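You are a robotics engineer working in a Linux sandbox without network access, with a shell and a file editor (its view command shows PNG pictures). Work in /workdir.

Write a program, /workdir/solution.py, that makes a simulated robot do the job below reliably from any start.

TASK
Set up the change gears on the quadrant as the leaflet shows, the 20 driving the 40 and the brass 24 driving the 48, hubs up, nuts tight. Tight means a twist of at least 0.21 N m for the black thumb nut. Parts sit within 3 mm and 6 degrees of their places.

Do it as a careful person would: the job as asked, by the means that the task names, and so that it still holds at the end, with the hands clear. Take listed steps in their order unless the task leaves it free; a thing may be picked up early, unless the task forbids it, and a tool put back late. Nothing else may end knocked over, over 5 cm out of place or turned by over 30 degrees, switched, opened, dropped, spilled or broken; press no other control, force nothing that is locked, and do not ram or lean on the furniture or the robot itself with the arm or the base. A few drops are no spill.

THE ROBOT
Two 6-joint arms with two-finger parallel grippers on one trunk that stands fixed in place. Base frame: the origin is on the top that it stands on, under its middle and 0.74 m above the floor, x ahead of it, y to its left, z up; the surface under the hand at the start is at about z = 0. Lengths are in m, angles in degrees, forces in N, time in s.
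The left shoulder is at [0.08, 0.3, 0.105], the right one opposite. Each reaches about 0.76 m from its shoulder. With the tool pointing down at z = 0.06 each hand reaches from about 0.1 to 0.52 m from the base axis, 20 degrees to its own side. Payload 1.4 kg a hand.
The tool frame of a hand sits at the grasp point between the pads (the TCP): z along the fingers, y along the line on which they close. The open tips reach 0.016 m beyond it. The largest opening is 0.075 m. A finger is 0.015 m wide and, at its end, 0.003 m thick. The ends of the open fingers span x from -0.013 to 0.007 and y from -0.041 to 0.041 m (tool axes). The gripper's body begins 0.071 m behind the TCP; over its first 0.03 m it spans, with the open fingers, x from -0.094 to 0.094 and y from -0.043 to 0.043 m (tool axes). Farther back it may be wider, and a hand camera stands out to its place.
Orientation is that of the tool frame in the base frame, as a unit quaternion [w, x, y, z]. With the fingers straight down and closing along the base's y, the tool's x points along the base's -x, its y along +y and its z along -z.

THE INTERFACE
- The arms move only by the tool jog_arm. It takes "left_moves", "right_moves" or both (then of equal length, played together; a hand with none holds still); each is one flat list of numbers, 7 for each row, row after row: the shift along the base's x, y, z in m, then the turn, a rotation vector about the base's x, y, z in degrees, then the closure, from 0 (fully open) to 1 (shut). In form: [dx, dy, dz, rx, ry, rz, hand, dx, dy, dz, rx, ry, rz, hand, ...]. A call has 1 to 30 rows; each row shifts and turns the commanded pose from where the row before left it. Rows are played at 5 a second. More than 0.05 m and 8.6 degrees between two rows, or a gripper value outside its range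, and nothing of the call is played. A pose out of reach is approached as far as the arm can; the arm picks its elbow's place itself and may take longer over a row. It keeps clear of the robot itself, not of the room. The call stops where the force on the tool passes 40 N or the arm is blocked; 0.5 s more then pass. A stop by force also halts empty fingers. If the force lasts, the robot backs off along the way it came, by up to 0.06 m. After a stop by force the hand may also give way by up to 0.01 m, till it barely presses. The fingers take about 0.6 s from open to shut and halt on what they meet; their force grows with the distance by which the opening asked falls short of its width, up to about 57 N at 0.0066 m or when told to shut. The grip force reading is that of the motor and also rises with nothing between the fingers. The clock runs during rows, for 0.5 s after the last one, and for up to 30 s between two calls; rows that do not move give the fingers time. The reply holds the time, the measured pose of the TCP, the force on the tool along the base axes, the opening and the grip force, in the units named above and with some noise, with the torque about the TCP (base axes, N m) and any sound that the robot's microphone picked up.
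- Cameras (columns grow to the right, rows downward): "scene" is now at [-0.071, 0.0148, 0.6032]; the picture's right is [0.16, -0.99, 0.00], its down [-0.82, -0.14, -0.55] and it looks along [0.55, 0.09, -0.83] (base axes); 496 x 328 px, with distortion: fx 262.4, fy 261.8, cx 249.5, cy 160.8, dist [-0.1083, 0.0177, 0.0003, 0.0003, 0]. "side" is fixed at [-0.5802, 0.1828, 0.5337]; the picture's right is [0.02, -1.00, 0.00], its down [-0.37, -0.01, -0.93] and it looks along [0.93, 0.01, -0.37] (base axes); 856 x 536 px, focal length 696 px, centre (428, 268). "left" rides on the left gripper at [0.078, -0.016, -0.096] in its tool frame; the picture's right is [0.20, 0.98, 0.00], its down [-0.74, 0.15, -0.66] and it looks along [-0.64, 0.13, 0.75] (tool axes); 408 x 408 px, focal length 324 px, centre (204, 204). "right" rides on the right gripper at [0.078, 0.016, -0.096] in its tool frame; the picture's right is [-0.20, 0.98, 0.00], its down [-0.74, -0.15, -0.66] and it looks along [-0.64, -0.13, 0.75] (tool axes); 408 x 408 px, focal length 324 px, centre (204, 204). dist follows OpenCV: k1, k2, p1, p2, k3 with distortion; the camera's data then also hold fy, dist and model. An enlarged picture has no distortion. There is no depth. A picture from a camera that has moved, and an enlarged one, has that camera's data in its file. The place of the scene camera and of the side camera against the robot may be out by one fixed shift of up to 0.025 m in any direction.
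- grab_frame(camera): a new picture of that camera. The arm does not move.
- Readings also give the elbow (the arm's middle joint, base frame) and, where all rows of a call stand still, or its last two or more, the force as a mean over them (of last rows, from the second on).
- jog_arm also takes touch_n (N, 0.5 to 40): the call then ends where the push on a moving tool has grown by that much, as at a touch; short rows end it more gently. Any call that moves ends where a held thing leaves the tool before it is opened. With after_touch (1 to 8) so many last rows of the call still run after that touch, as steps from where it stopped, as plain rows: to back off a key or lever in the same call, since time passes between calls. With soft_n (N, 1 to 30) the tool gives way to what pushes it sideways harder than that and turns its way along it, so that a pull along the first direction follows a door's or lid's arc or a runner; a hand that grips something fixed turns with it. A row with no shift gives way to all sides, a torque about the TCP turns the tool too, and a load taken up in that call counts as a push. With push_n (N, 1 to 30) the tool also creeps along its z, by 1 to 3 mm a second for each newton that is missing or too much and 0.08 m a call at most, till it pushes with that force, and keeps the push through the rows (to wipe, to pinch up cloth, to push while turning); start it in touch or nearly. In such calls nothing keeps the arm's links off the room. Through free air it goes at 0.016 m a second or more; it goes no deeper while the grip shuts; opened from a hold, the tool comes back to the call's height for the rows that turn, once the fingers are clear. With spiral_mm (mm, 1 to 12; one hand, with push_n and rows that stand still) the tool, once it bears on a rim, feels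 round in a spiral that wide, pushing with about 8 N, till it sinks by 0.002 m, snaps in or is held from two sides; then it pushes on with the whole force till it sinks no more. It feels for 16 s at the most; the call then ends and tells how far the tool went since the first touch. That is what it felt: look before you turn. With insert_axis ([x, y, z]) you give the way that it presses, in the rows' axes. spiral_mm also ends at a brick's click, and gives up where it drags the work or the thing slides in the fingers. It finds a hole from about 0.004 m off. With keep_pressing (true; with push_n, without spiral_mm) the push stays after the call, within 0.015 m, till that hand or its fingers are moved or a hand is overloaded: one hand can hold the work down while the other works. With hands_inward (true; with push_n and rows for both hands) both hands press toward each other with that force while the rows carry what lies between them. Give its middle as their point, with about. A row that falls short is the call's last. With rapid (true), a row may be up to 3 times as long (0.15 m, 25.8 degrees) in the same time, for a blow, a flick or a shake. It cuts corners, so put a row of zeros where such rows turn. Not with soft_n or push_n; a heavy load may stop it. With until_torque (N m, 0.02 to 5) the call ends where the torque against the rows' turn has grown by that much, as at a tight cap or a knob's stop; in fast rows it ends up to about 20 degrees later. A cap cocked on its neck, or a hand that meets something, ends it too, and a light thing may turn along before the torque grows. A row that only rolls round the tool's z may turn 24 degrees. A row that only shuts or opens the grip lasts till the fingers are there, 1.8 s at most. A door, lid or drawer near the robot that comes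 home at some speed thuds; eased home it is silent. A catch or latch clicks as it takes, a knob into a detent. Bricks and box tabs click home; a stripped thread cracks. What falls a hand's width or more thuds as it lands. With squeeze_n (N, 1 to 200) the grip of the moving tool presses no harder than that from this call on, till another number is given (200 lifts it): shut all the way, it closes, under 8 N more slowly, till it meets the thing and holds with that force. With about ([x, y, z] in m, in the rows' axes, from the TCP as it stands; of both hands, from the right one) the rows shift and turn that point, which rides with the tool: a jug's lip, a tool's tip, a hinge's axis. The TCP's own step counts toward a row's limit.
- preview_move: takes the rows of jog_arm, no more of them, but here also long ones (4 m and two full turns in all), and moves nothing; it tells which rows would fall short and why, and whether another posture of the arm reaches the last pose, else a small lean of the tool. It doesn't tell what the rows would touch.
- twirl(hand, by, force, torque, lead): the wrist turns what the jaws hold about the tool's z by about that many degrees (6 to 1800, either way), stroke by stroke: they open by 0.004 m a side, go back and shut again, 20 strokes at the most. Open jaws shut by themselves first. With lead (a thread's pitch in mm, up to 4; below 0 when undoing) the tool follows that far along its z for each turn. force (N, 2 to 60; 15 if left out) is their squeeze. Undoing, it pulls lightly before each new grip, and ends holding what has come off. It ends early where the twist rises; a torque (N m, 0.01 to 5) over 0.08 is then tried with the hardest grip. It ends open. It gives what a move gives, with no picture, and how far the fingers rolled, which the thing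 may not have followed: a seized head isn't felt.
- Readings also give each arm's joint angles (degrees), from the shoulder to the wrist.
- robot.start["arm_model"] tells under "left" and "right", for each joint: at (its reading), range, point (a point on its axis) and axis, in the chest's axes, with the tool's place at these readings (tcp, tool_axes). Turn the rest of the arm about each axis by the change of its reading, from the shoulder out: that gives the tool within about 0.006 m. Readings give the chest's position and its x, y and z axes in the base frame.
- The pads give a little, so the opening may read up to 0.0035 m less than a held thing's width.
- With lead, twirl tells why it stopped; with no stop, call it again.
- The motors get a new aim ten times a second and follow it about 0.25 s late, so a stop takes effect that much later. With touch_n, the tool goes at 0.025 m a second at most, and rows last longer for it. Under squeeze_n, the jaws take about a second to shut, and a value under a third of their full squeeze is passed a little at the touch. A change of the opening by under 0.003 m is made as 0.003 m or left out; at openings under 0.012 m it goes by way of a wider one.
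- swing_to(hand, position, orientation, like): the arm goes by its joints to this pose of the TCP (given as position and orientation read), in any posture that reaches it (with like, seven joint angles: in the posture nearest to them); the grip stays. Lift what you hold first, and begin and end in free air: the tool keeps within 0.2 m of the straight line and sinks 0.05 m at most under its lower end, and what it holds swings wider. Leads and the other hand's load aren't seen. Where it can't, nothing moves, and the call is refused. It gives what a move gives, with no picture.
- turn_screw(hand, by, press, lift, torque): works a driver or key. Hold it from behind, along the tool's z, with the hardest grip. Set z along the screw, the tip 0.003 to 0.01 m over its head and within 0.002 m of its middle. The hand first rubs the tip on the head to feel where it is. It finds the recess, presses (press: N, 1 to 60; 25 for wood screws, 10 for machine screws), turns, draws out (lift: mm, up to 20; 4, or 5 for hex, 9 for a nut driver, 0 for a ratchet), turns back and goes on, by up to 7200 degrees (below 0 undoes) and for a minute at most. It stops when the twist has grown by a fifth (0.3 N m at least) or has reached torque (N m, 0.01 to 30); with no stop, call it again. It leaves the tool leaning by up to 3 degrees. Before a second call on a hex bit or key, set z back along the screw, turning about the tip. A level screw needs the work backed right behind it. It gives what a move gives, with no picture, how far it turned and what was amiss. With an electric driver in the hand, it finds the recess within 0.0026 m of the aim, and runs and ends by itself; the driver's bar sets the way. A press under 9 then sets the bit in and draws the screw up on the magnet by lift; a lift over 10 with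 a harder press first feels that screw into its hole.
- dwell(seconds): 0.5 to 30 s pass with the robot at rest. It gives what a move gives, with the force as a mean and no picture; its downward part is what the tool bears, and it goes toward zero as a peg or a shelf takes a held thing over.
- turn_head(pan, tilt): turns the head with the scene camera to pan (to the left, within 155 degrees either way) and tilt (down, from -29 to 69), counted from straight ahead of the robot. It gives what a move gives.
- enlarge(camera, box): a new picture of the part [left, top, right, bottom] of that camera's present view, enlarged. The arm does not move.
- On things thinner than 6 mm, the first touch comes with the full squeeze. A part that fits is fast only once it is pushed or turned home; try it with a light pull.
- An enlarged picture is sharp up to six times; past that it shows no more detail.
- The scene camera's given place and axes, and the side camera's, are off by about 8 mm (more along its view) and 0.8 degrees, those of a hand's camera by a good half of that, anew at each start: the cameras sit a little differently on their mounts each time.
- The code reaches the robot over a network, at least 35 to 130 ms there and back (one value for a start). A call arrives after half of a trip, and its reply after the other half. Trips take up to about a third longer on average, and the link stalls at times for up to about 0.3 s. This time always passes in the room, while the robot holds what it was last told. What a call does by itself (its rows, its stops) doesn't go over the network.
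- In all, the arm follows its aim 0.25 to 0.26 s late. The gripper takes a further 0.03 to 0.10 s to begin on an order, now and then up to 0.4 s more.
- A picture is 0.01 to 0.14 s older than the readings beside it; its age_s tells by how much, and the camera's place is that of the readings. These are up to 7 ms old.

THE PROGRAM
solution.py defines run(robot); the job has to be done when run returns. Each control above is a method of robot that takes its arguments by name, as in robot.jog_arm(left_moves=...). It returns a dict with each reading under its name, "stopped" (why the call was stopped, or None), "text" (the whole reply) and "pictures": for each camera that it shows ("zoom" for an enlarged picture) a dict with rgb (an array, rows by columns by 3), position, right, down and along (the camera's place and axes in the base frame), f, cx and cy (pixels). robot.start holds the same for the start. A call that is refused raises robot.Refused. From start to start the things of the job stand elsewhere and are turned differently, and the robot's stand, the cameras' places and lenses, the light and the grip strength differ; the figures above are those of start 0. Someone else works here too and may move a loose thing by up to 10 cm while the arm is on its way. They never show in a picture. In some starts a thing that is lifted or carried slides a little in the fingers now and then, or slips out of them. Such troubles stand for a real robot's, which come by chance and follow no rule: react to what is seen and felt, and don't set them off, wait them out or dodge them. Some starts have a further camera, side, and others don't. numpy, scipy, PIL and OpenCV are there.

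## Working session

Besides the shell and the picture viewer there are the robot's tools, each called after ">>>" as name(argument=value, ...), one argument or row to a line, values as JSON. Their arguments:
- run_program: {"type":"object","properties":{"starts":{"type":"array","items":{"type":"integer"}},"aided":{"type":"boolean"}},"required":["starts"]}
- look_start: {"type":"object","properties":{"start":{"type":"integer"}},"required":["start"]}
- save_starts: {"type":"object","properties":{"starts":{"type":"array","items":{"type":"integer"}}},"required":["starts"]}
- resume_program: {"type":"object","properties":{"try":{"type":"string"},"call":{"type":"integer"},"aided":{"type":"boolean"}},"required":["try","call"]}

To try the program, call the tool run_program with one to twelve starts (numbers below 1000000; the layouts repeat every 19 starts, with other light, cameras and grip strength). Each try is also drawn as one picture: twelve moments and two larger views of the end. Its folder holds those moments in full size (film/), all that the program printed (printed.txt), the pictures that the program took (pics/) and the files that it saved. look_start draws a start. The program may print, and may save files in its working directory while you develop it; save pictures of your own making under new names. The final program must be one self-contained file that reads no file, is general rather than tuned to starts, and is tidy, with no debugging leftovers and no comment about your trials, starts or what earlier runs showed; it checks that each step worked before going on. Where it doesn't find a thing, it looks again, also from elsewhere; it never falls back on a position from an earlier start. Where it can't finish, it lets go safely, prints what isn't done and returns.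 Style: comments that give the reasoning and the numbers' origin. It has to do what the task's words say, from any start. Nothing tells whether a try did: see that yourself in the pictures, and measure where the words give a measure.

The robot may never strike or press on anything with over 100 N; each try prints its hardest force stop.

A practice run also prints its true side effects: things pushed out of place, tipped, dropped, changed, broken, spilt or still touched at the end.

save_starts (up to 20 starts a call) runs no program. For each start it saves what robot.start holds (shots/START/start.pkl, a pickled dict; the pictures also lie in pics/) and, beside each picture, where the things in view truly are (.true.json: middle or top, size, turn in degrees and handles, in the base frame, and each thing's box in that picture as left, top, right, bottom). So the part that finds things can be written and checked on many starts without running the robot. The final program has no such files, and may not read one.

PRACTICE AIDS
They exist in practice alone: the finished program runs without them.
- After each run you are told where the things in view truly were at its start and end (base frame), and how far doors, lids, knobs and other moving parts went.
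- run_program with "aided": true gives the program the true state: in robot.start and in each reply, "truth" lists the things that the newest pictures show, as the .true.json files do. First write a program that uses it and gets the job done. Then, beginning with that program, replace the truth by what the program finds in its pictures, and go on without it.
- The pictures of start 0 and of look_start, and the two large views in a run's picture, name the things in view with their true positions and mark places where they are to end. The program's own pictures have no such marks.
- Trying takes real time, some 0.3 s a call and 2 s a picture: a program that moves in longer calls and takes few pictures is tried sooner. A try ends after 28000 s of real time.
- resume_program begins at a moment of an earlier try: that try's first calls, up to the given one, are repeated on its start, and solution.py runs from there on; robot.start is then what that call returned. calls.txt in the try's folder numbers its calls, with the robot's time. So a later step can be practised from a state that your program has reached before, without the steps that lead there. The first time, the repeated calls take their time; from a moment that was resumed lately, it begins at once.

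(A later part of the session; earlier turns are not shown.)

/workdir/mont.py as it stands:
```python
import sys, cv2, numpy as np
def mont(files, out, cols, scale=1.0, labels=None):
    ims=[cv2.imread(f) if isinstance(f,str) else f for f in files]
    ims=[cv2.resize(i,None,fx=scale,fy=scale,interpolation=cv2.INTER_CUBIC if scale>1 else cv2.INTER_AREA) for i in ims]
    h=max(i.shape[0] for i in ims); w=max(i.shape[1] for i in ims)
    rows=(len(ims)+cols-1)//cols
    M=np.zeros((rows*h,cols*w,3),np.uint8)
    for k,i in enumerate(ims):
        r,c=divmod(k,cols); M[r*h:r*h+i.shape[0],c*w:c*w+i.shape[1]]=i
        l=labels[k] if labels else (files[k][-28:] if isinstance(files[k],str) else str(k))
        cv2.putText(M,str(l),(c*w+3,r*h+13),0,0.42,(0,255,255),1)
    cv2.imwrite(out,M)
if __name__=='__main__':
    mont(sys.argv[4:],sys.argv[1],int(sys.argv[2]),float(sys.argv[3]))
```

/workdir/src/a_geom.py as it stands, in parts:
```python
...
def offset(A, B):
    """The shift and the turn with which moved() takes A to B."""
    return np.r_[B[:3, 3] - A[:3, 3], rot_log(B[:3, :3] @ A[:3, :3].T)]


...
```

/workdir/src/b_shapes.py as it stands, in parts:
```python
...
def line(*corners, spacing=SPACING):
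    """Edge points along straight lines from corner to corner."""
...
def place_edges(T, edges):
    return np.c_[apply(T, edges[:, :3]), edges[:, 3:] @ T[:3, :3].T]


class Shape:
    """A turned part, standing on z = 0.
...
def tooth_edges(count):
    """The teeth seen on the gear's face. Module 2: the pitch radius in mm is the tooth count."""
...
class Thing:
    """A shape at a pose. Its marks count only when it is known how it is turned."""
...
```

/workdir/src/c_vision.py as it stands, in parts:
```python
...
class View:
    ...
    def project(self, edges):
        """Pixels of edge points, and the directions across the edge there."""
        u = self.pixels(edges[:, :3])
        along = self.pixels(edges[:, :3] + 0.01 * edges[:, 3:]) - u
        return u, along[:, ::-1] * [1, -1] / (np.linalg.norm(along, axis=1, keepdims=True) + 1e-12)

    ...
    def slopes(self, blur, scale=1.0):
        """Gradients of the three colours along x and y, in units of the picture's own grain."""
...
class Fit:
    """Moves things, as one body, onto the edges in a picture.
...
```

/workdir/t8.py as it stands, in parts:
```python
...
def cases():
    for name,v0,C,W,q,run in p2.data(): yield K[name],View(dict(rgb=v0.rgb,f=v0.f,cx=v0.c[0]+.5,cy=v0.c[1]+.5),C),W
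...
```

View /workdir/my/m1.png

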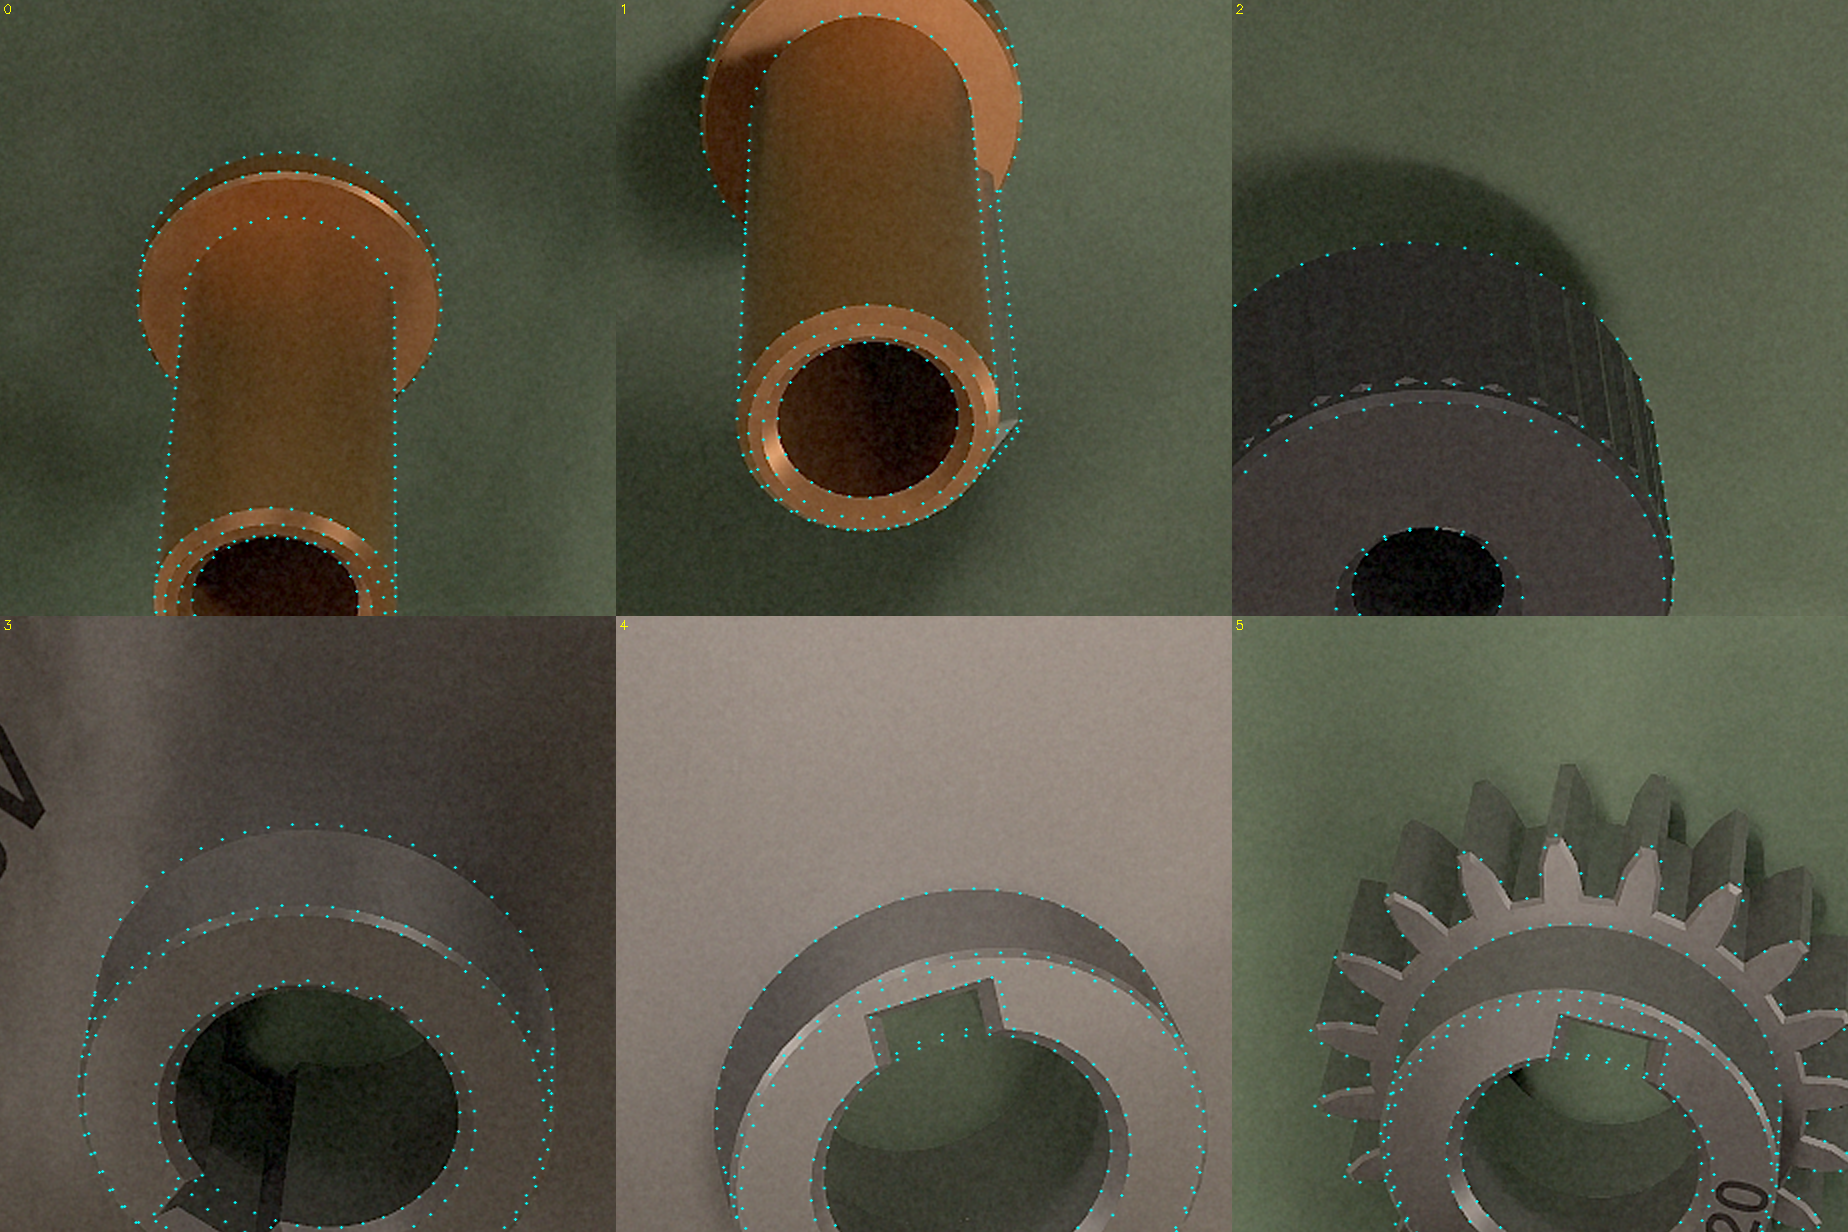

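```bash
cd /workdir; cat > t10.py <<'E'
from t8 import *
import pickle
C=list(cases()); F=pickle.load(open('my/fits.pkl','rb'))
def tomo(items,rr,zz,S=None,k=4):
    H=np.zeros((len(zz),len(rr))); N=H.copy(); a=np.arange(72)*np.pi/36; c,s=np.cos(a),np.sin(a)
    for v,T in items:
        R,Z=np.meshgrid(rr,zz); E=np.stack(np.broadcast_arrays(R[...,None]*c,R[...,None]*s,Z[...,None],-s,c,0*a),-1).reshape(-1,6)
        E=place_edges(T,E); u,n=v.project(E); g=v.slopes(0.7); at=u.astype(np.float32).reshape(-1,72,2)
        t=sum(cv2.remap(np.ascontiguousarray(g[...,3*i:3*i+3]),at,None,cv2.INTER_LINEAR)*n[:,i].reshape(-1,72,1) for i in (0,1)); t=np.linalg.norm(t,axis=2); t=t/(t+8)
        H+=t.mean(1).reshape(H.shape)
    im=cv2.applyColorMap(((H-H.min())/(H.max()-H.min())*255).astype(np.uint8)[::-1],cv2.COLORMAP_JET); im=cv2.resize(im,None,fx=k,fy=k)
    for r in range(int(rr[0])+1,int(rr[-1])+1): x=int((r-rr[0])/.1*k+k/2); cv2.line(im,(x,0),(x,9999),(255,255,255) if r%5==0 else (90,90,90),1)
    for z in range(int(zz[0])+1,int(zz[-1])+1): y=int((zz[-1]-z)/.1*k+k/2); cv2.line(im,(0,y),(9999,y),(255,255,255) if z%5==0 else (90,90,90),1)
    pk=np.argwhere((H==ndimage.maximum_filter(H,5))&(H>H.min()+.35*(H.max()-H.min()))); pk=sorted(pk,key=lambda p:-H[tuple(p)])[:9]
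    print([(round(float(rr[j]),1),round(float(zz[i]),1),round(float(H[i,j]/len(items)),2)) for i,j in pk])
    return im
if __name__=='__main__':
  ims=[]
  def teethfit(i):
    S,v,W=C[i]; Z=Shape('t',marks=[tooth_edges(S.teeth)],tubes=S.tubes); f=Fit(v,[Thing(Z,F[i],True)],F[i],W,np.array([5,5,5,.02,.02,.2])); print(i,(offset(W,f.seeming)*[1,1,1,57,57,57]).round(1),round(f.share,2)); return f.seeming
  for idx in ([(45,45),(46,45),(47,47),(48,47),(49,49),(50,49)],[(39,39),(40,39),(41,41),(42,41),(6,6),(21,21)],[(7,7),(22,22),(43,43),(44,44)]):
    ims.append(tomo([(C[i][1],teethfit(j)) for i,j in idx],np.arange(8,16.5,.1),np.arange(9,22,.1)))
  mont(ims,'my/m1.png',3)
E
python3 t10.py
```

```text
45 [-0.4 -1.3 -0.1 -0.5 -0.4  0.6] 0.68
45 [-0.4 -1.3 -0.1 -0.5 -0.4  0.6] 0.68
47 [-0.3 -0.7  0.4 -0.7  0.   0.5] 0.76
47 [-0.3 -0.7  0.4 -0.7  0.   0.5] 0.76
49 [-1.8  0.6 -0.7 -0.6 -0.1  0.7] 0.78
49 [-1.8  0.6 -0.7 -0.6 -0.1  0.7] 0.78
[(9.2, 19.3, 0.59), (10.3, 20.2, 0.47), (15.4, 19.8, 0.39), (15.3, 11.2, 0.38), (15.0, 20.2, 0.31), (8.1, 21.2, 0.3), (10.5, 17.4, 0.3), (11.9, 17.9, 0.29), (9.3, 17.6, 0.27)]
39 [-3.7  2.4 -4.4  0.3  0.3 -0.3] 0.59
39 [-3.7  2.4 -4.4  0.3  0.3 -0.3] 0.59
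41 [-1.7  0.3 -2.9 -0.   0.  -0. ] 0.77
41 [-1.7  0.3 -2.9 -0.   0.  -0. ] 0.77
6 [-0.2  1.9 -3.3  0.3  0.  -0.2] 0.66
21 [-1.3  1.1 -3.2 -0.1 -0.   0. ] 0.63
[(10.3, 20.4, 0.56), (9.3, 19.3, 0.54), (15.1, 20.5, 0.52), (15.6, 20.0, 0.48), (15.2, 19.6, 0.45), (15.5, 21.1, 0.44), (15.6, 18.2, 0.37), (10.2, 17.9, 0.36), (15.7, 17.1, 0.36)]
7 [ 0.2  1.9 -1.9 -0.2 -0.2  0.4] 0.77
22 [ 0.3  2.   0.4 -0.3 -0.4  0.5] 0.79
43 [-2.7 -0.  -0.1 -0.2 -0.4  0.4] 0.74
44 [-2.9  0.2  0.2 -0.2 -0.3  0.4] 0.74
[(9.2, 19.3, 0.64), (10.2, 20.2, 0.53), (15.4, 19.8, 0.52), (14.9, 20.2, 0.44), (15.3, 11.4, 0.3)]
```

View /workdir/my/m1.png

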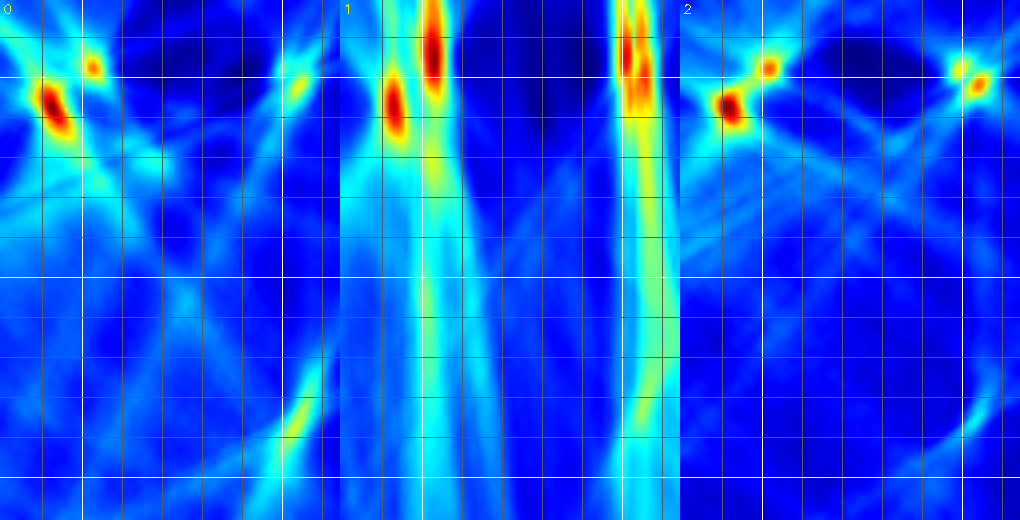

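```bash
cd /workdir; ls; ls src runs; wc -l src/*
```

```text
exp1.py
exp2.py
exp3.py
exp_base.py
f1.py
fit0.py
kin0.py
lay.py
mont.py
my
p1.py
p2.py
pics
q1.py
q2.py
runs
shots
solution.py
src
start0
t1.py
t10.py
t2.py
t3.py
t4.py
t5.py
t6.py
t7.py
t8.py
t9.py
runs:
002_start1
003_start0
004_start0
006_start0
006_start6
007_start6
008_start0
008_start1
008_start2
008_start3
008_start4
008_start5
008_start6
008_start7
008_start8
008_start9

src:
a_geom.py
b_shapes.py
c_vision.py
  115 src/a_geom.py
  169 src/b_shapes.py
  205 src/c_vision.py
  489 total
```

```bash
cd /workdir; cat src/a_geom.py src/b_shapes.py
```

```text
import itertools

import cv2
import numpy as np
from scipy import ndimage
from scipy.optimize import least_squares
from scipy.spatial.transform import Rotation

DEG = np.pi / 180
UP = np.array([0.0, 0.0, 1.0])


class Trouble(Exception):
    """A step did not work and has to be tried afresh."""


# ---------------------------------------------------------------------------
# Poses: 4 x 4 matrices, lengths in mm, angles in radians
# ---------------------------------------------------------------------------

def rot(vector):
    return cv2.Rodrigues(np.array(vector, float))[0]


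def rot_log(R):
    return Rotation.from_matrix(R).as_rotvec()


def pose(R=np.eye(3), p=(0, 0, 0)):
    T = np.eye(4)
    T[:3, :3], T[:3, 3] = R, p
    return T


def inv(T):
    return pose(T[:3, :3].T, -T[:3, :3].T @ T[:3, 3])


def upright(p, yaw=0.0):
    return pose(rot(yaw * UP), p)


def yaw_of(T):
    return np.arctan2(T[1, 0], T[0, 0])


def apply(T, points):
    return np.asarray(points, float) @ T[:3, :3].T + T[:3, 3]


def moved(T, shift=(0, 0, 0), turn=(0, 0, 0)):
    """T shifted, and turned about its own origin, both along the outer axes."""
    return pose(rot(turn) @ T[:3, :3], T[:3, 3] + shift)


def offset(A, B):
    """The shift and the turn with which moved() takes A to B."""
    return np.r_[B[:3, 3] - A[:3, 3], rot_log(B[:3, :3] @ A[:3, :3].T)]


def wrap(angle, period=2 * np.pi):
    return (angle + period / 2) % period - period / 2


def hand_axes(yaw, pitch):
    """Tool axes with the fingers closing level, pointing down and by pitch towards yaw."""
    return rot(yaw * UP) @ rot([0, np.pi - pitch, 0])


# ---------------------------------------------------------------------------
# The arm's links, from robot.start["arm_model"] with all joints turned to zero
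# ---------------------------------------------------------------------------

SHOULDER, UPPER_ARM, FOREARM, WRIST = 20.0, 264.0, np.array([-60.0, 0, 245.0]), 74.0
HAND = np.array([44.0, 0, 166.3])
FOREARM_BEND = np.arctan2(FOREARM[0], FOREARM[2])
# The robot's joint ranges, but the elbow stops short of straight, where the arm cannot be steered.
JOINT_LOW = np.radians([-145, -88, 24, -88, -88, -118])
JOINT_HIGH = np.radians([145, 118, 175, 88, 88, 118])


def links(q):
    """Elbow, forearm's end, the wrist's pose and the tool's pose, from the first joint."""
    R = rot(q[0] * UP)
    shoulder = R[:, 0] * SHOULDER
    R = R @ rot([0, q[1], 0])
    elbow = shoulder + R[:, 2] * UPPER_ARM
    R = R @ rot([0, q[2], 0])
    end = elbow + R @ FOREARM
    R = R @ rot([0, q[3], 0])
    wrist = pose(R, end + R[:, 2] * WRIST)
    R = R @ rot([q[4], 0, 0]) @ rot(q[5] * UP)
    return elbow, end, wrist, pose(R, wrist[:3, 3] + R @ HAND)


def joints(T):
    """The inverse of links(). A pose out of reach gives a straight elbow."""
    wrist = T[:3, 3] - T[:3, :3] @ HAND
    heading = np.arctan2(wrist[1], wrist[0])
    M = rot(-heading * UP) @ T[:3, :3]
    pitch = np.arctan2(M[0, 2], M[2, 2]) % (2 * np.pi)
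    out = np.hypot(wrist[0], wrist[1]) - SHOULDER - WRIST * np.sin(pitch)
    up = wrist[2] - WRIST * np.cos(pitch)
    a, b = UPPER_ARM, np.linalg.norm(FOREARM)
    bend = np.arccos(np.clip((out ** 2 + up ** 2 - a * a - b * b) / (2 * a * b), -1, 1))
    shoulder = np.arctan2(out, up) - np.arctan2(b * np.sin(bend), a + b * np.cos(bend))
    elbow = bend - FOREARM_BEND
    return np.array([heading, shoulder, elbow, pitch - shoulder - elbow,
                     -np.arcsin(np.clip(M[1, 2], -1, 1)), np.arctan2(M[1, 0], M[1, 1])])


def joint_margin(q):
    return min((q - JOINT_LOW).min(), (JOINT_HIGH - q).min())


# ---------------------------------------------------------------------------
# What the things look like. All sizes were measured in enlarged pictures.
# ---------------------------------------------------------------------------

SPACING = 1.5  # between the points that stand for an edge


def circle(radius, z, x=0.0, y=0.0):
    """Edge points, one row each: the place and the edge's direction."""
    a = np.linspace(0, 2 * np.pi, max(12, round(2 * np.pi * radius / SPACING)), endpoint=False)
    c, s = np.cos(a), np.sin(a)
    return np.c_[x + radius * c, y + radius * s, z + 0 * a, -s, c, 0 * a]


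def line(*corners, spacing=SPACING):
    """Edge points along straight lines from corner to corner."""
    rows = []
    for a, b in zip(np.array(corners, float), np.array(corners[1:], float)):
        length = np.linalg.norm(b - a)
        count = max(1, round(length / spacing))
        rows += [np.r_[a + (b - a) * (k + 0.5) / count, (b - a) / length] for k in range(count)]
    return np.array(rows)


def place_edges(T, edges):
    return np.c_[apply(T, edges[:, :3]), edges[:, 3:] @ T[:3, :3].T]


class Shape:
    """A turned part, standing on z = 0.

    rings (radius, z) are its circular edges and walls (radius, from z, to z) its outlines.
    tubes (inner radius, outer radius, from z, to z) fill it, and hide what is behind them.
    marks are the edges that depend on how it is turned; the key or keyway is along +x.
    """

    def __init__(self, name, rings=(), walls=(), tubes=(), marks=(), colour="grey", teeth=0,
                 width=0.0, grip_z=0.0, squeeze=25):
        self.name, self.walls, self.tubes, self.colour, self.teeth = name, walls, tubes, colour, teeth
        self.rings = np.vstack([np.empty((0, 6))] + [circle(*ring) for ring in rings])
        self.marks = np.vstack([np.empty((0, 6)), *marks])
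        self.radius = max([tube[1] for tube in tubes], default=0)
        self.height = max([tube[3] for tube in tubes], default=0)
        # Where it is gripped: the width there, the height of the finger tips, the force in N.
        self.width, self.grip_z, self.squeeze = width, grip_z, squeeze


# The keyway's mouth, and the foot of its 1 mm chamfer.
KEYWAY = np.vstack([line((9.6, 4, 20), (13.1, 4, 20), (13.1, -4, 20), (9.6, -4, 20), spacing=0.8),
                    line((9, 3, 19), (12.1, 3, 19), (12.1, -3, 19), (9, -3, 19), spacing=0.8)])
KEY = np.vstack([line((11.9, y, 5), (11.9, y, 37.5), (9.1, y, 40.3)) for y in (-2.27, 2.27)]
                + [line((x, -2.2, z), (x, 2.2, z), spacing=0.7) for x, z in ((11.9, 37.5), (9.1, 40.3))])
TEETH_TOP = 11.0


def tooth_edges(count):
    """The teeth seen on the gear's face. Module 2: the pitch radius in mm is the tooth count."""
    flank = [(count - 2.2, 1.7), (count, 1.25), (count + 1.85, 0.55)]
    corners = flank + [(x, -y) for x, y in flank[::-1]]
    tooth = line(*[(x, y, TEETH_TOP - 0.1) for x, y in corners], spacing=3)
    root = np.array([[count - 2.7, 0, TEETH_TOP - 0.1, 0, 1, 0]])
    pitch = 2 * np.pi / count
    tooth = np.vstack([tooth, place_edges(upright((0, 0, 0), pitch / 2), root)])
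    return np.vstack([place_edges(upright((0, 0, 0), k * pitch), tooth) for k in range(count)])


def gear(count, colour="grey"):
    return Shape(f"{count}-tooth gear",
                 rings=[(15.05, TEETH_TOP), (15, 19.6), (14.6, 20), (10.2, 20), (9.2, 19)],
                 walls=[(15, 12, 19)],
                 tubes=[(9.2, count + 2, 0, TEETH_TOP - 0.2), (9.2, 15, 0, 19), (10.2, 14.6, 19, 20)],
                 marks=[tooth_edges(count), KEYWAY], colour=colour, teeth=count,
                 width=30, grip_z=TEETH_TOP + 1.5, squeeze=50 if count > 30 else 35)


GEAR_20, GEAR_24, GEAR_32, GEAR_40, GEAR_48 = gear(20), gear(24, "warm"), gear(32), gear(40), gear(48)
BUSH = Shape("bush", rings=[(13, 0.5), (13, 3.6), (9.05, 4), (9, 43.1), (8.2, 44), (7.2, 44), (6.2, 43)],
             walls=[(9, 6, 42)], tubes=[(6.2, 13, 0, 3.6), (6.2, 9, 0, 43), (7.2, 8.2, 43, 44)],
             marks=[KEY], colour="warm", width=18, grip_z=20)
SPACER = Shape("spacer", rings=[(16, 0.45), (16, 19.55), (15.55, 20), (10.25, 20), (9.25, 19)],
               walls=[(16, 1, 19)], tubes=[(9.25, 16, 0, 19), (10.25, 15.55, 19, 20)],
               marks=[KEYWAY], colour="red", width=32, grip_z=6)
WASHER = Shape("washer", rings=[(14, 0.4), (14, 4.6), (13.6, 5), (4.96, 5), (4.34, 4.4)],
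               tubes=[(4.34, 14, 0, 4.4), (4.96, 13.6, 4.4, 5)], width=28, grip_z=0)
NUT = Shape("nut", rings=[(13.8, 6.8), (13.8, 17.3), (13.2, 18), (5.2, 18), (4.2, 17)],
            walls=[(13.9, 8, 16.5)], tubes=[(4.2, 9, 0, 6.8), (4.2, 13.8, 6.8, 17), (5.2, 13.2, 17, 18)],
            width=28, grip_z=6.5)
PEG_SEAT = 20.0  # a washer on the peg strip lies this high

# A stud stands on its collar: a 12 mm shaft, then an M8 thread.
SHOULDER_Z, STUD_TOP = 43.7, 60.4
STUD = Shape("stud", rings=[(15, -0.75), (6.1, 0), (6, SHOULDER_Z), (2.9, STUD_TOP)],
             walls=[(6, 2, 42), (4, 47, 58)],
             tubes=[(0, 15, -3, -0.8), (0, 6, 0, SHOULDER_Z), (0, 4, SHOULDER_Z, 59.3), (0, 2.9, 59.3, STUD_TOP)])

# The quadrant's frame has its origin on the collar of the middle stud.
COLLAR_Z = 35.0  # above the table
STUDS = {"A": (60.4, 0.0, 0.0), "B": (0.0, 0.0, 0.0), "C": (-64.45, -32.86, 0.0)}
PLATE_Z = -3.0
PLATE_CORNERS = [(60.4, 0, 22), (0, 0, 32), (-64.45, -32.86, 27), (11.5, -41, 24)]  # x, y, radius
FOOT_CORNERS = np.array([(-80, 32), (46, 65), (71, -32), (-55, -65)])


def plate_edges():
    """The outline of the quadrant's plate, which wraps its four round corners, and the hole in it."""
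    corners = np.vstack([circle(r, PLATE_Z, x, y) for x, y, r in PLATE_CORNERS])[:, :2]
    hull = cv2.convexHull(corners.astype(np.float32))[:, 0]
    outline = line(*[(x, y, PLATE_Z) for x, y in (*hull, hull[0])])
    return np.vstack([outline[::2], circle(12, PLATE_Z, *PLATE_CORNERS[3][:2])])


PLATE = Shape("plate", marks=[plate_edges()])

# The fingers in the tool's frame, with y counted from the gripping face.
TIP_Z, TIP_X = 12.5, 5.8
FINGER_BACK = [(-6.2, 0, TIP_Z), (-10.1, 0, 8.5), (-20.5, 0, -4), (-35.3, 0, -25)]
FINGER_FRONT = [(TIP_X, 0, TIP_Z), (TIP_X, 2.5, TIP_Z), (TIP_X, 4.9, 0), (TIP_X, 7.5, -15)]
FINGER_ROOT = [(TIP_X, 0, -60), (TIP_X, 25, -60), (-70, 0, -55), (-70, 25, -60)]


def finger(points, side, opening):
    return [(x, side * (y + opening / 2), z) for x, y, z in points]


class Thing:
    """A shape at a pose. Its marks count only when it is known how it is turned."""

    def __init__(self, shape, T, turned=False):
        self.shape, self.T, self.turned = shape, T, turned

    @property
    def place(self):
        return self.T[:3, 3]

    def edges(self, eye):
        rows = [self.shape.rings] + [self.shape.marks] * self.turned
        x, y, _ = apply(inv(self.T), eye)
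        for radius, low, high in self.shape.walls:
            for side in (-1, 1):
                a = np.arctan2(y, x) + side * np.arccos(min(1, radius / np.hypot(x, y)))
                rows.append(line(*[(radius * np.cos(a), radius * np.sin(a), z) for z in (low, high)]))
        return place_edges(self.T, np.vstack(rows))

    def hides(self, points, eye):
        """Whether the ray from each point to the eye runs through one of the tubes."""
        start = apply(inv(self.T), points)
        ray = apply(inv(self.T), eye) - start
        ray[np.abs(ray) < 1e-9] = 1e-9
        nearest = -(start[:, :2] * ray[:, :2]).sum(1) / (ray[:, :2] ** 2).sum(1)
        hidden = np.zeros(len(points), bool)
        for inner, outer, low, high in self.shape.tubes:
            a, b = np.sort(np.clip([(z - start[:, 2]) / ray[:, 2] for z in (low + 0.05, high - 0.05)], 0, 1), 0)
            r = [np.hypot(*(start[:, :2] + t[:, None] * ray[:, :2]).T) for t in (a, b, np.clip(nearest, a, b))]
            hidden |= (b > a) & (r[2] < outer - 0.05) & (np.maximum(r[0], r[1]) > inner + 0.05)
        return hidden

    def hulls(self):
        """Point sets whose convex hulls fill it."""
        return [apply(self.T, np.vstack([circle(outer, z)[:, :3] for z in (low, high)]))
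                for _, outer, low, high in self.shape.tubes]


def visible_edges(things, eye):
    edges = np.vstack([thing.edges(eye) for thing in things])
    for thing in things:
        edges = edges[~thing.hides(edges[:, :3], eye)]
    return edges
```

```bash
cd /workdir; cat src/c_vision.py; cat exp3.py
```

```text
# ---------------------------------------------------------------------------
# Pictures
# ---------------------------------------------------------------------------

# Materials by log(red / green) and log(blue / green), counted from the green cloth of the same
# picture, which takes out the camera's colour cast. "warm" is wood, copper and brass.
MATERIALS = [("cloth", 0.03, 0.01), ("grey", 0.19, 0.15), ("grey", 0.25, 0.25),
             ("olive", 0.2, -0.08), ("olive", 0.16, -0.25), ("red", 0.95, -0.05),
             ("warm", 0.47, -0.15), ("warm", 0.62, -0.4), ("warm", 0.4, -0.6)]
DIRECTIONS = 12  # bins for the direction of an edge


class View:
    """A picture, and the pose T of its camera: x to the right, y down, z along the view."""

    def __init__(self, picture, T):
        self.rgb, self.f, self.T = picture["rgb"], picture["f"], T
        self.centre = np.array([picture["cx"], picture["cy"]]) - 0.5
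        self.size = np.array(self.rgb.shape[1::-1])
        self.covered = np.zeros(self.rgb.shape[:2], np.uint8)
        # The square root gives edges in shadow as much weight as bright ones.
        self.root = np.sqrt(self.rgb.astype(np.float32) + 4)
        self.cache = {}

    @property
    def eye(self):
        return self.T[:3, 3]

    def pixels(self, points):
        X = apply(inv(self.T), points)
        return self.centre + self.f * X[..., :2] / np.maximum(X[..., 2:], 1)

    def ground(self, pixels, z):
        """The points at height z that the pixels show."""
        rays = np.insert((np.asarray(pixels) - self.centre) / self.f, 2, 1, -1) @ self.T[:3, :3].T
        return self.eye + rays * (z - self.eye[2]) / np.minimum(rays[..., 2:], -0.01)

    def mm_per_pixel(self, point):
        return max(apply(inv(self.T), point)[2], 30) / self.f

    def project(self, edges):
        """Pixels of edge points, and the directions across the edge there."""
        u = self.pixels(edges[:, :3])
        along = self.pixels(edges[:, :3] + 0.01 * edges[:, 3:]) - u
        return u, along[:, ::-1] * [1, -1] / (np.linalg.norm(along, axis=1, keepdims=True) + 1e-12)

    def paint(self, image, hulls, corner=(0, 0), value=1):
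        for points in hulls:
            points = points[apply(inv(self.T), points)[:, 2] > 15]
            if len(points) > 2:
                hull = cv2.convexHull(np.round(8 * (self.pixels(points) - corner)).astype(np.int32))
                cv2.fillConvexPoly(image, hull, value, shift=3)
        return image

    def cover(self, hulls):
        """Marks what stands in the way, with a rim of four pixels."""
        self.covered |= cv2.dilate(self.paint(np.zeros_like(self.covered), hulls), np.ones((9, 9)))

    def shows(self, pixels):
        x, y = np.clip(np.round(pixels), 0, self.size - 1).astype(int).T
        return ((pixels > 3) & (pixels < self.size - 4)).all(1) & (self.covered[y, x] == 0)

    def slopes(self, blur, scale=1.0):
        """Gradients of the three colours along x and y, in units of the picture's own grain."""
        if (blur, scale) not in self.cache:
            image = cv2.resize(self.root, None, fx=scale, fy=scale, interpolation=cv2.INTER_AREA)
            image = cv2.GaussianBlur(image, (0, 0), blur)
            g = np.dstack([cv2.Sobel(image, cv2.CV_32F, *order, ksize=1) / 2 for order in ((1, 0), (0, 1))])
            grain = np.percentile(np.linalg.norm(g[::3, ::3], axis=2), 35)
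            self.cache[blur, scale] = g / max(grain, 0.02)
        return self.cache[blur, scale]

    def across(self, pixels, normals, steps, blur=0.8):
        """Edge strength along the normals, averaged over three pixels of the edge's length."""
        g, total = self.slopes(blur), 0
        for k in (-1.5, 0, 1.5):
            start = pixels + k * normals[:, ::-1] * [-1, 1]
            at = (start[:, None] + normals[:, None] * steps[:, None]).astype(np.float32)
            for i in (0, 1):
                part = np.ascontiguousarray(g[..., 3 * i:3 * i + 3])
                total = total + cv2.remap(part, at, None, cv2.INTER_LINEAR) * normals[:, i, None, None]
        return np.linalg.norm(total, axis=2) / 3

    def edge_maps(self, scale):
        """For each direction, 0 to 1: how clearly an edge across it passes each pixel."""
        if scale not in self.cache:
            g = self.slopes(0.9, scale)
            G = [np.linalg.norm(g[..., :3] * np.float32(np.cos(a)) + g[..., 3:] * np.float32(np.sin(a)), axis=2)
                 for a in np.arange(DIRECTIONS) * np.pi / DIRECTIONS]
            G = [np.maximum(G[k] - G[k - DIRECTIONS // 2], 0) for k in range(DIRECTIONS)]
            self.cache[scale] = np.array([cv2.GaussianBlur(e / (e + 3), (0, 0), 0.7) for e in G])
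        return self.cache[scale]

    def chroma(self):
        L = np.log(cv2.GaussianBlur(self.rgb.astype(np.float32), (0, 0), 1.2) + 3)
        return L[..., [0, 2]] - L[..., 1:2]

    def material(self, name):
        """Where the picture shows that material. An eighth of the picture has to be cloth."""
        if "material" not in self.cache:
            chroma = self.chroma()
            lit = chroma[self.rgb[..., 1] > 25]
            chroma -= np.median(lit[lit[:, 0] <= np.percentile(lit[:, 0], 20)], 0) if len(lit) else 0
            self.cache["material"] = np.argmin([((chroma - np.float32(m[1:])) ** 2).sum(2) for m in MATERIALS], 0)
        return np.array([m[0] == name for m in MATERIALS], np.uint8)[self.cache["material"]]


def search(view, guesses, pivot, spread):
    """Tries each guess (a list of things) at every shift in the picture, within spread mm or so.

    Returns the best guess's index, its shift in the world, and its score.
    """
    mm = view.mm_per_pixel(pivot)
    scale = round(min(1.0, mm / max(0.3, spread / 25)), 1) or 0.1
    reach = int(2.5 * spread * scale / mm) + 2
    pad = reach + 1
    maps = np.pad(view.edge_maps(scale), ((0, 0), (pad, pad), (pad, pad)))
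    steps = np.arange(-reach, reach + 1) * mm / scale
    penalty = 0.015 * (steps ** 2 + steps[:, None] ** 2) / spread ** 2
    best = (0, np.zeros(3), -1.0)
    for index, things in enumerate(guesses):
        u, n = view.project(visible_edges(things, view.eye))
        seen = view.shows(u)
        if seen.sum() < 20:
            continue
        bins = np.round(np.arctan2(n[:, 1], n[:, 0]) / np.pi * DIRECTIONS).astype(int) % DIRECTIONS
        corners = np.round((u[seen] + 0.5) * scale - 0.5).astype(int) + pad - reach
        total = sum(maps[k, y:y + len(steps), x:x + len(steps)] for k, (x, y) in zip(bins[seen], corners))
        score = total / (seen.sum() + 10) - penalty
        if score.max() > best[2]:
            y, x = np.unravel_index(score.argmax(), score.shape)
            best = (index, view.T[:3, :2] @ steps[[x, y]], score.max())
    return best


class Fit:
    """Moves things, as one body, onto the edges in a picture.

    expected is where the body's frame T should be, and sigma its doubt (shift, then turn).
    The result is T, its covariance, and the share of the edges that the picture bears out.
    """

    def __init__(self, view, things, T, expected, sigma):
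        local = [(thing, inv(T) @ thing.T) for thing in things]
        mm = view.mm_per_pixel(T[:3, 3])
        # Blur and chamfers leave the apparent size in doubt by about 0.15 mm, and with it the range.
        # A seventh unknown, a false shift along the line of sight, takes that up.
        size = np.std(visible_edges(things, view.eye)[:, :3], 0).max() * 1.4
        sight = (T[:3, 3] - view.eye) * 0.15 / size
        prior = np.diag(1 / np.r_[sigma, 1.0] ** 2)
        x = np.r_[offset(expected, T), 0.0]
        H, self.share = prior, 0.0
        for window in (1.0, 0.8, 0.6, 0.45, 0.3, 0.3, 0.3):
            seeming = moved(expected, x[:3] + x[6] * sight, x[3:6])
            edges = visible_edges([Thing(t.shape, seeming @ L, t.turned) for t, L in local], view.eye)
            u, n = view.project(edges)
            seen = view.shows(u)
            if seen.sum() < 20:
                break
            P, u, n = edges[seen, :3], u[seen], n[seen]
            reach = max(window / mm, 1.5 + 1.5 * window)
            miss, weight = nearest_edges(view, u, n, reach)
            weight /= (1 + (miss / (0.35 * reach)) ** 2) ** 2
            normal = np.stack([((view.pixels(P + 0.01 * e) - u) * n).sum(1) / 0.01 for e in np.eye(3)], 1)
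            J = np.c_[normal, np.cross(P - seeming[:3, 3], normal), normal @ sight]
            # Neighbouring points err together, so four of them count as one measurement.
            Jw = J * (weight / 4 / (0.3 ** 2 + (0.05 / mm) ** 2))[:, None]
            H = Jw.T @ J + prior
            x += np.linalg.solve(H, Jw.T @ miss - prior @ x)
            self.share = weight.mean()
        self.T, self.covariance = moved(expected, x[:3], x[3:6]), np.linalg.inv(H)[:6, :6]
        self.seeming = moved(self.T, x[6] * sight)


def nearest_edges(view, pixels, normals, reach):
    """How far along its normal each pixel is from an edge, and how clear that edge is, 0 to 1."""
    steps = np.arange(-np.ceil(reach) - 1, np.ceil(reach) + 1.1, 0.5)
    g = view.across(pixels, normals, steps)
    peaks = g[:, 1:-1] * ((g[:, 1:-1] >= g[:, 2:]) & (g[:, 1:-1] > g[:, :-2]))
    i = (np.minimum(peaks, 10) * np.exp(-(steps[1:-1] / reach) ** 2)).argmax(1)
    k = np.arange(len(pixels))
    a, b, c = g[k, i], g[k, i + 1], g[k, i + 2]
    between = np.clip(0.25 * (a - c) / np.minimum(a - 2 * b + c, -1e-6), -0.5, 0.5)
    return steps[i + 1] + between, np.clip((peaks[k, i] - 1) / 3, 0, 1)


def locate(view, things, T, sigma, turns=(0.0,)):
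    """Searches for a body whose frame is about T, at each of the turns about its axis, and fits it."""
    sight = (T[:3, 3] - view.eye) / np.linalg.norm(T[:3, 3] - view.eye)
    depth = np.linalg.norm(sight * sigma[:3])
    ranges = np.arange(-(depth // 2), depth // 2 + 1) * 4.0
    frames = [moved(T, sight * d) @ upright((0, 0, 0), turn) for d in ranges for turn in turns]
    guesses = [[Thing(t.shape, F @ inv(T) @ t.T, t.turned) for t in things] for F in frames]
    index, shift, _ = search(view, guesses, T[:3, 3], max(sigma[:3]))
    found = [Thing(t.shape, moved(t.T, shift), t.turned) for t in guesses[index]]
    return Fit(view, found, moved(frames[index], shift), T @ upright((0, 0, 0), turns[index % len(turns)]), sigma)


def edge_strength(view, edges):
    """0 to 1 for each edge point; not a number where the picture does not show it."""
    u, n = view.project(edges)
    g = view.across(u, n, np.array([-1.0, 0, 1]) * max(0.7, 0.15 / view.mm_per_pixel(edges[0, :3]))).max(1)
    return np.where(view.shows(u), g / (g + 4), np.nan)


import pickle
def rd(r,side):
    w,x,y,z=r[side+'_orientation']; T=pose(Rotation.from_quat([x,y,z,w]).as_matrix(),1000*np.array(r[side+'_position'])-[60,300 if side=='left' else -300,105.1]); return T
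def run(robot):
    S={'r':robot.start}; log=[]
    def rows(qs):
        Ts=[links(q)[3] for q in qs]; return [float(v) for A,B in zip(Ts,Ts[1:]) for v in (*(offset(A,B)*[.001,.001,.001,1/DEG,1/DEG,1/DEG]),0)]
    def go(side,q1,n=20):
        q0=joints(rd(S['r'],side)); t=np.linspace(0,1,n); t=t*t*(3-2*t)
        S['r']=robot.jog_arm(**{side+'_moves':rows([q0+(q1-q0)*k for k in t])})
        if S['r']['stopped']: print(S['r']['stopped'])
    for side,sg in(('left',1),('right',-1)):
        T=rd(S['r'],side); a=np.arctan2(T[1,3],T[0,3])
        go(side,joints(pose(hand_axes(a,20*DEG),[260*np.cos(a),260*np.sin(a),110])),12)
        a=sg*85*DEG; go(side,joints(pose(hand_axes(a,20*DEG),[260*np.cos(a),260*np.sin(a),110])),24)
    robot.turn_head(pan=12,tilt=57)
    P=[robot.grab_frame(camera='scene')['pictures']['scene']]; tr={}
    h,w=P[0]['rgb'].shape[:2]
    boxes=[[0,0,w,h]]+[[int(x),int(y),int(x+w*.29),int(y+h*.29)] for y in np.linspace(0,h*.71,4) for x in np.linspace(0,w*.71,4)]
    for b in boxes:
        r=robot.enlarge(camera='scene',box=b); P.append(r['pictures']['zoom'])
        for t in r.get('truth',[]): tr[(t['name'],tuple(t['centre']))]=t
    a=60*DEG; go('left',joints(pose(hand_axes(a,20*DEG),[260*np.cos(a),260*np.sin(a),110])),12)
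    q=joints(pose(hand_axes(50*DEG,15*DEG),[370*np.cos(a),370*np.sin(a),30])); go('left',q); go('left',q,3)
    if robot.start['head pan, tilt'][0]%1<0.35:
      q=joints(rd(S['r'],'left')); c=q.copy()
      for j in range(6):
        for d in [.25]*6+[-.25]*10+[.25]*6:
            c2=c.copy(); c2[j]+=d*DEG*(1 if j<3 else 2); S['r']=robot.jog_arm(left_moves=rows([c,c2])); c=c2
            log.append((j,c-q,joints(rd(S['r'],'left'))-q,S['r']['left_ft_force']))
    pickle.dump((P,list(tr.values()),log),open('head.pkl','wb'))
```

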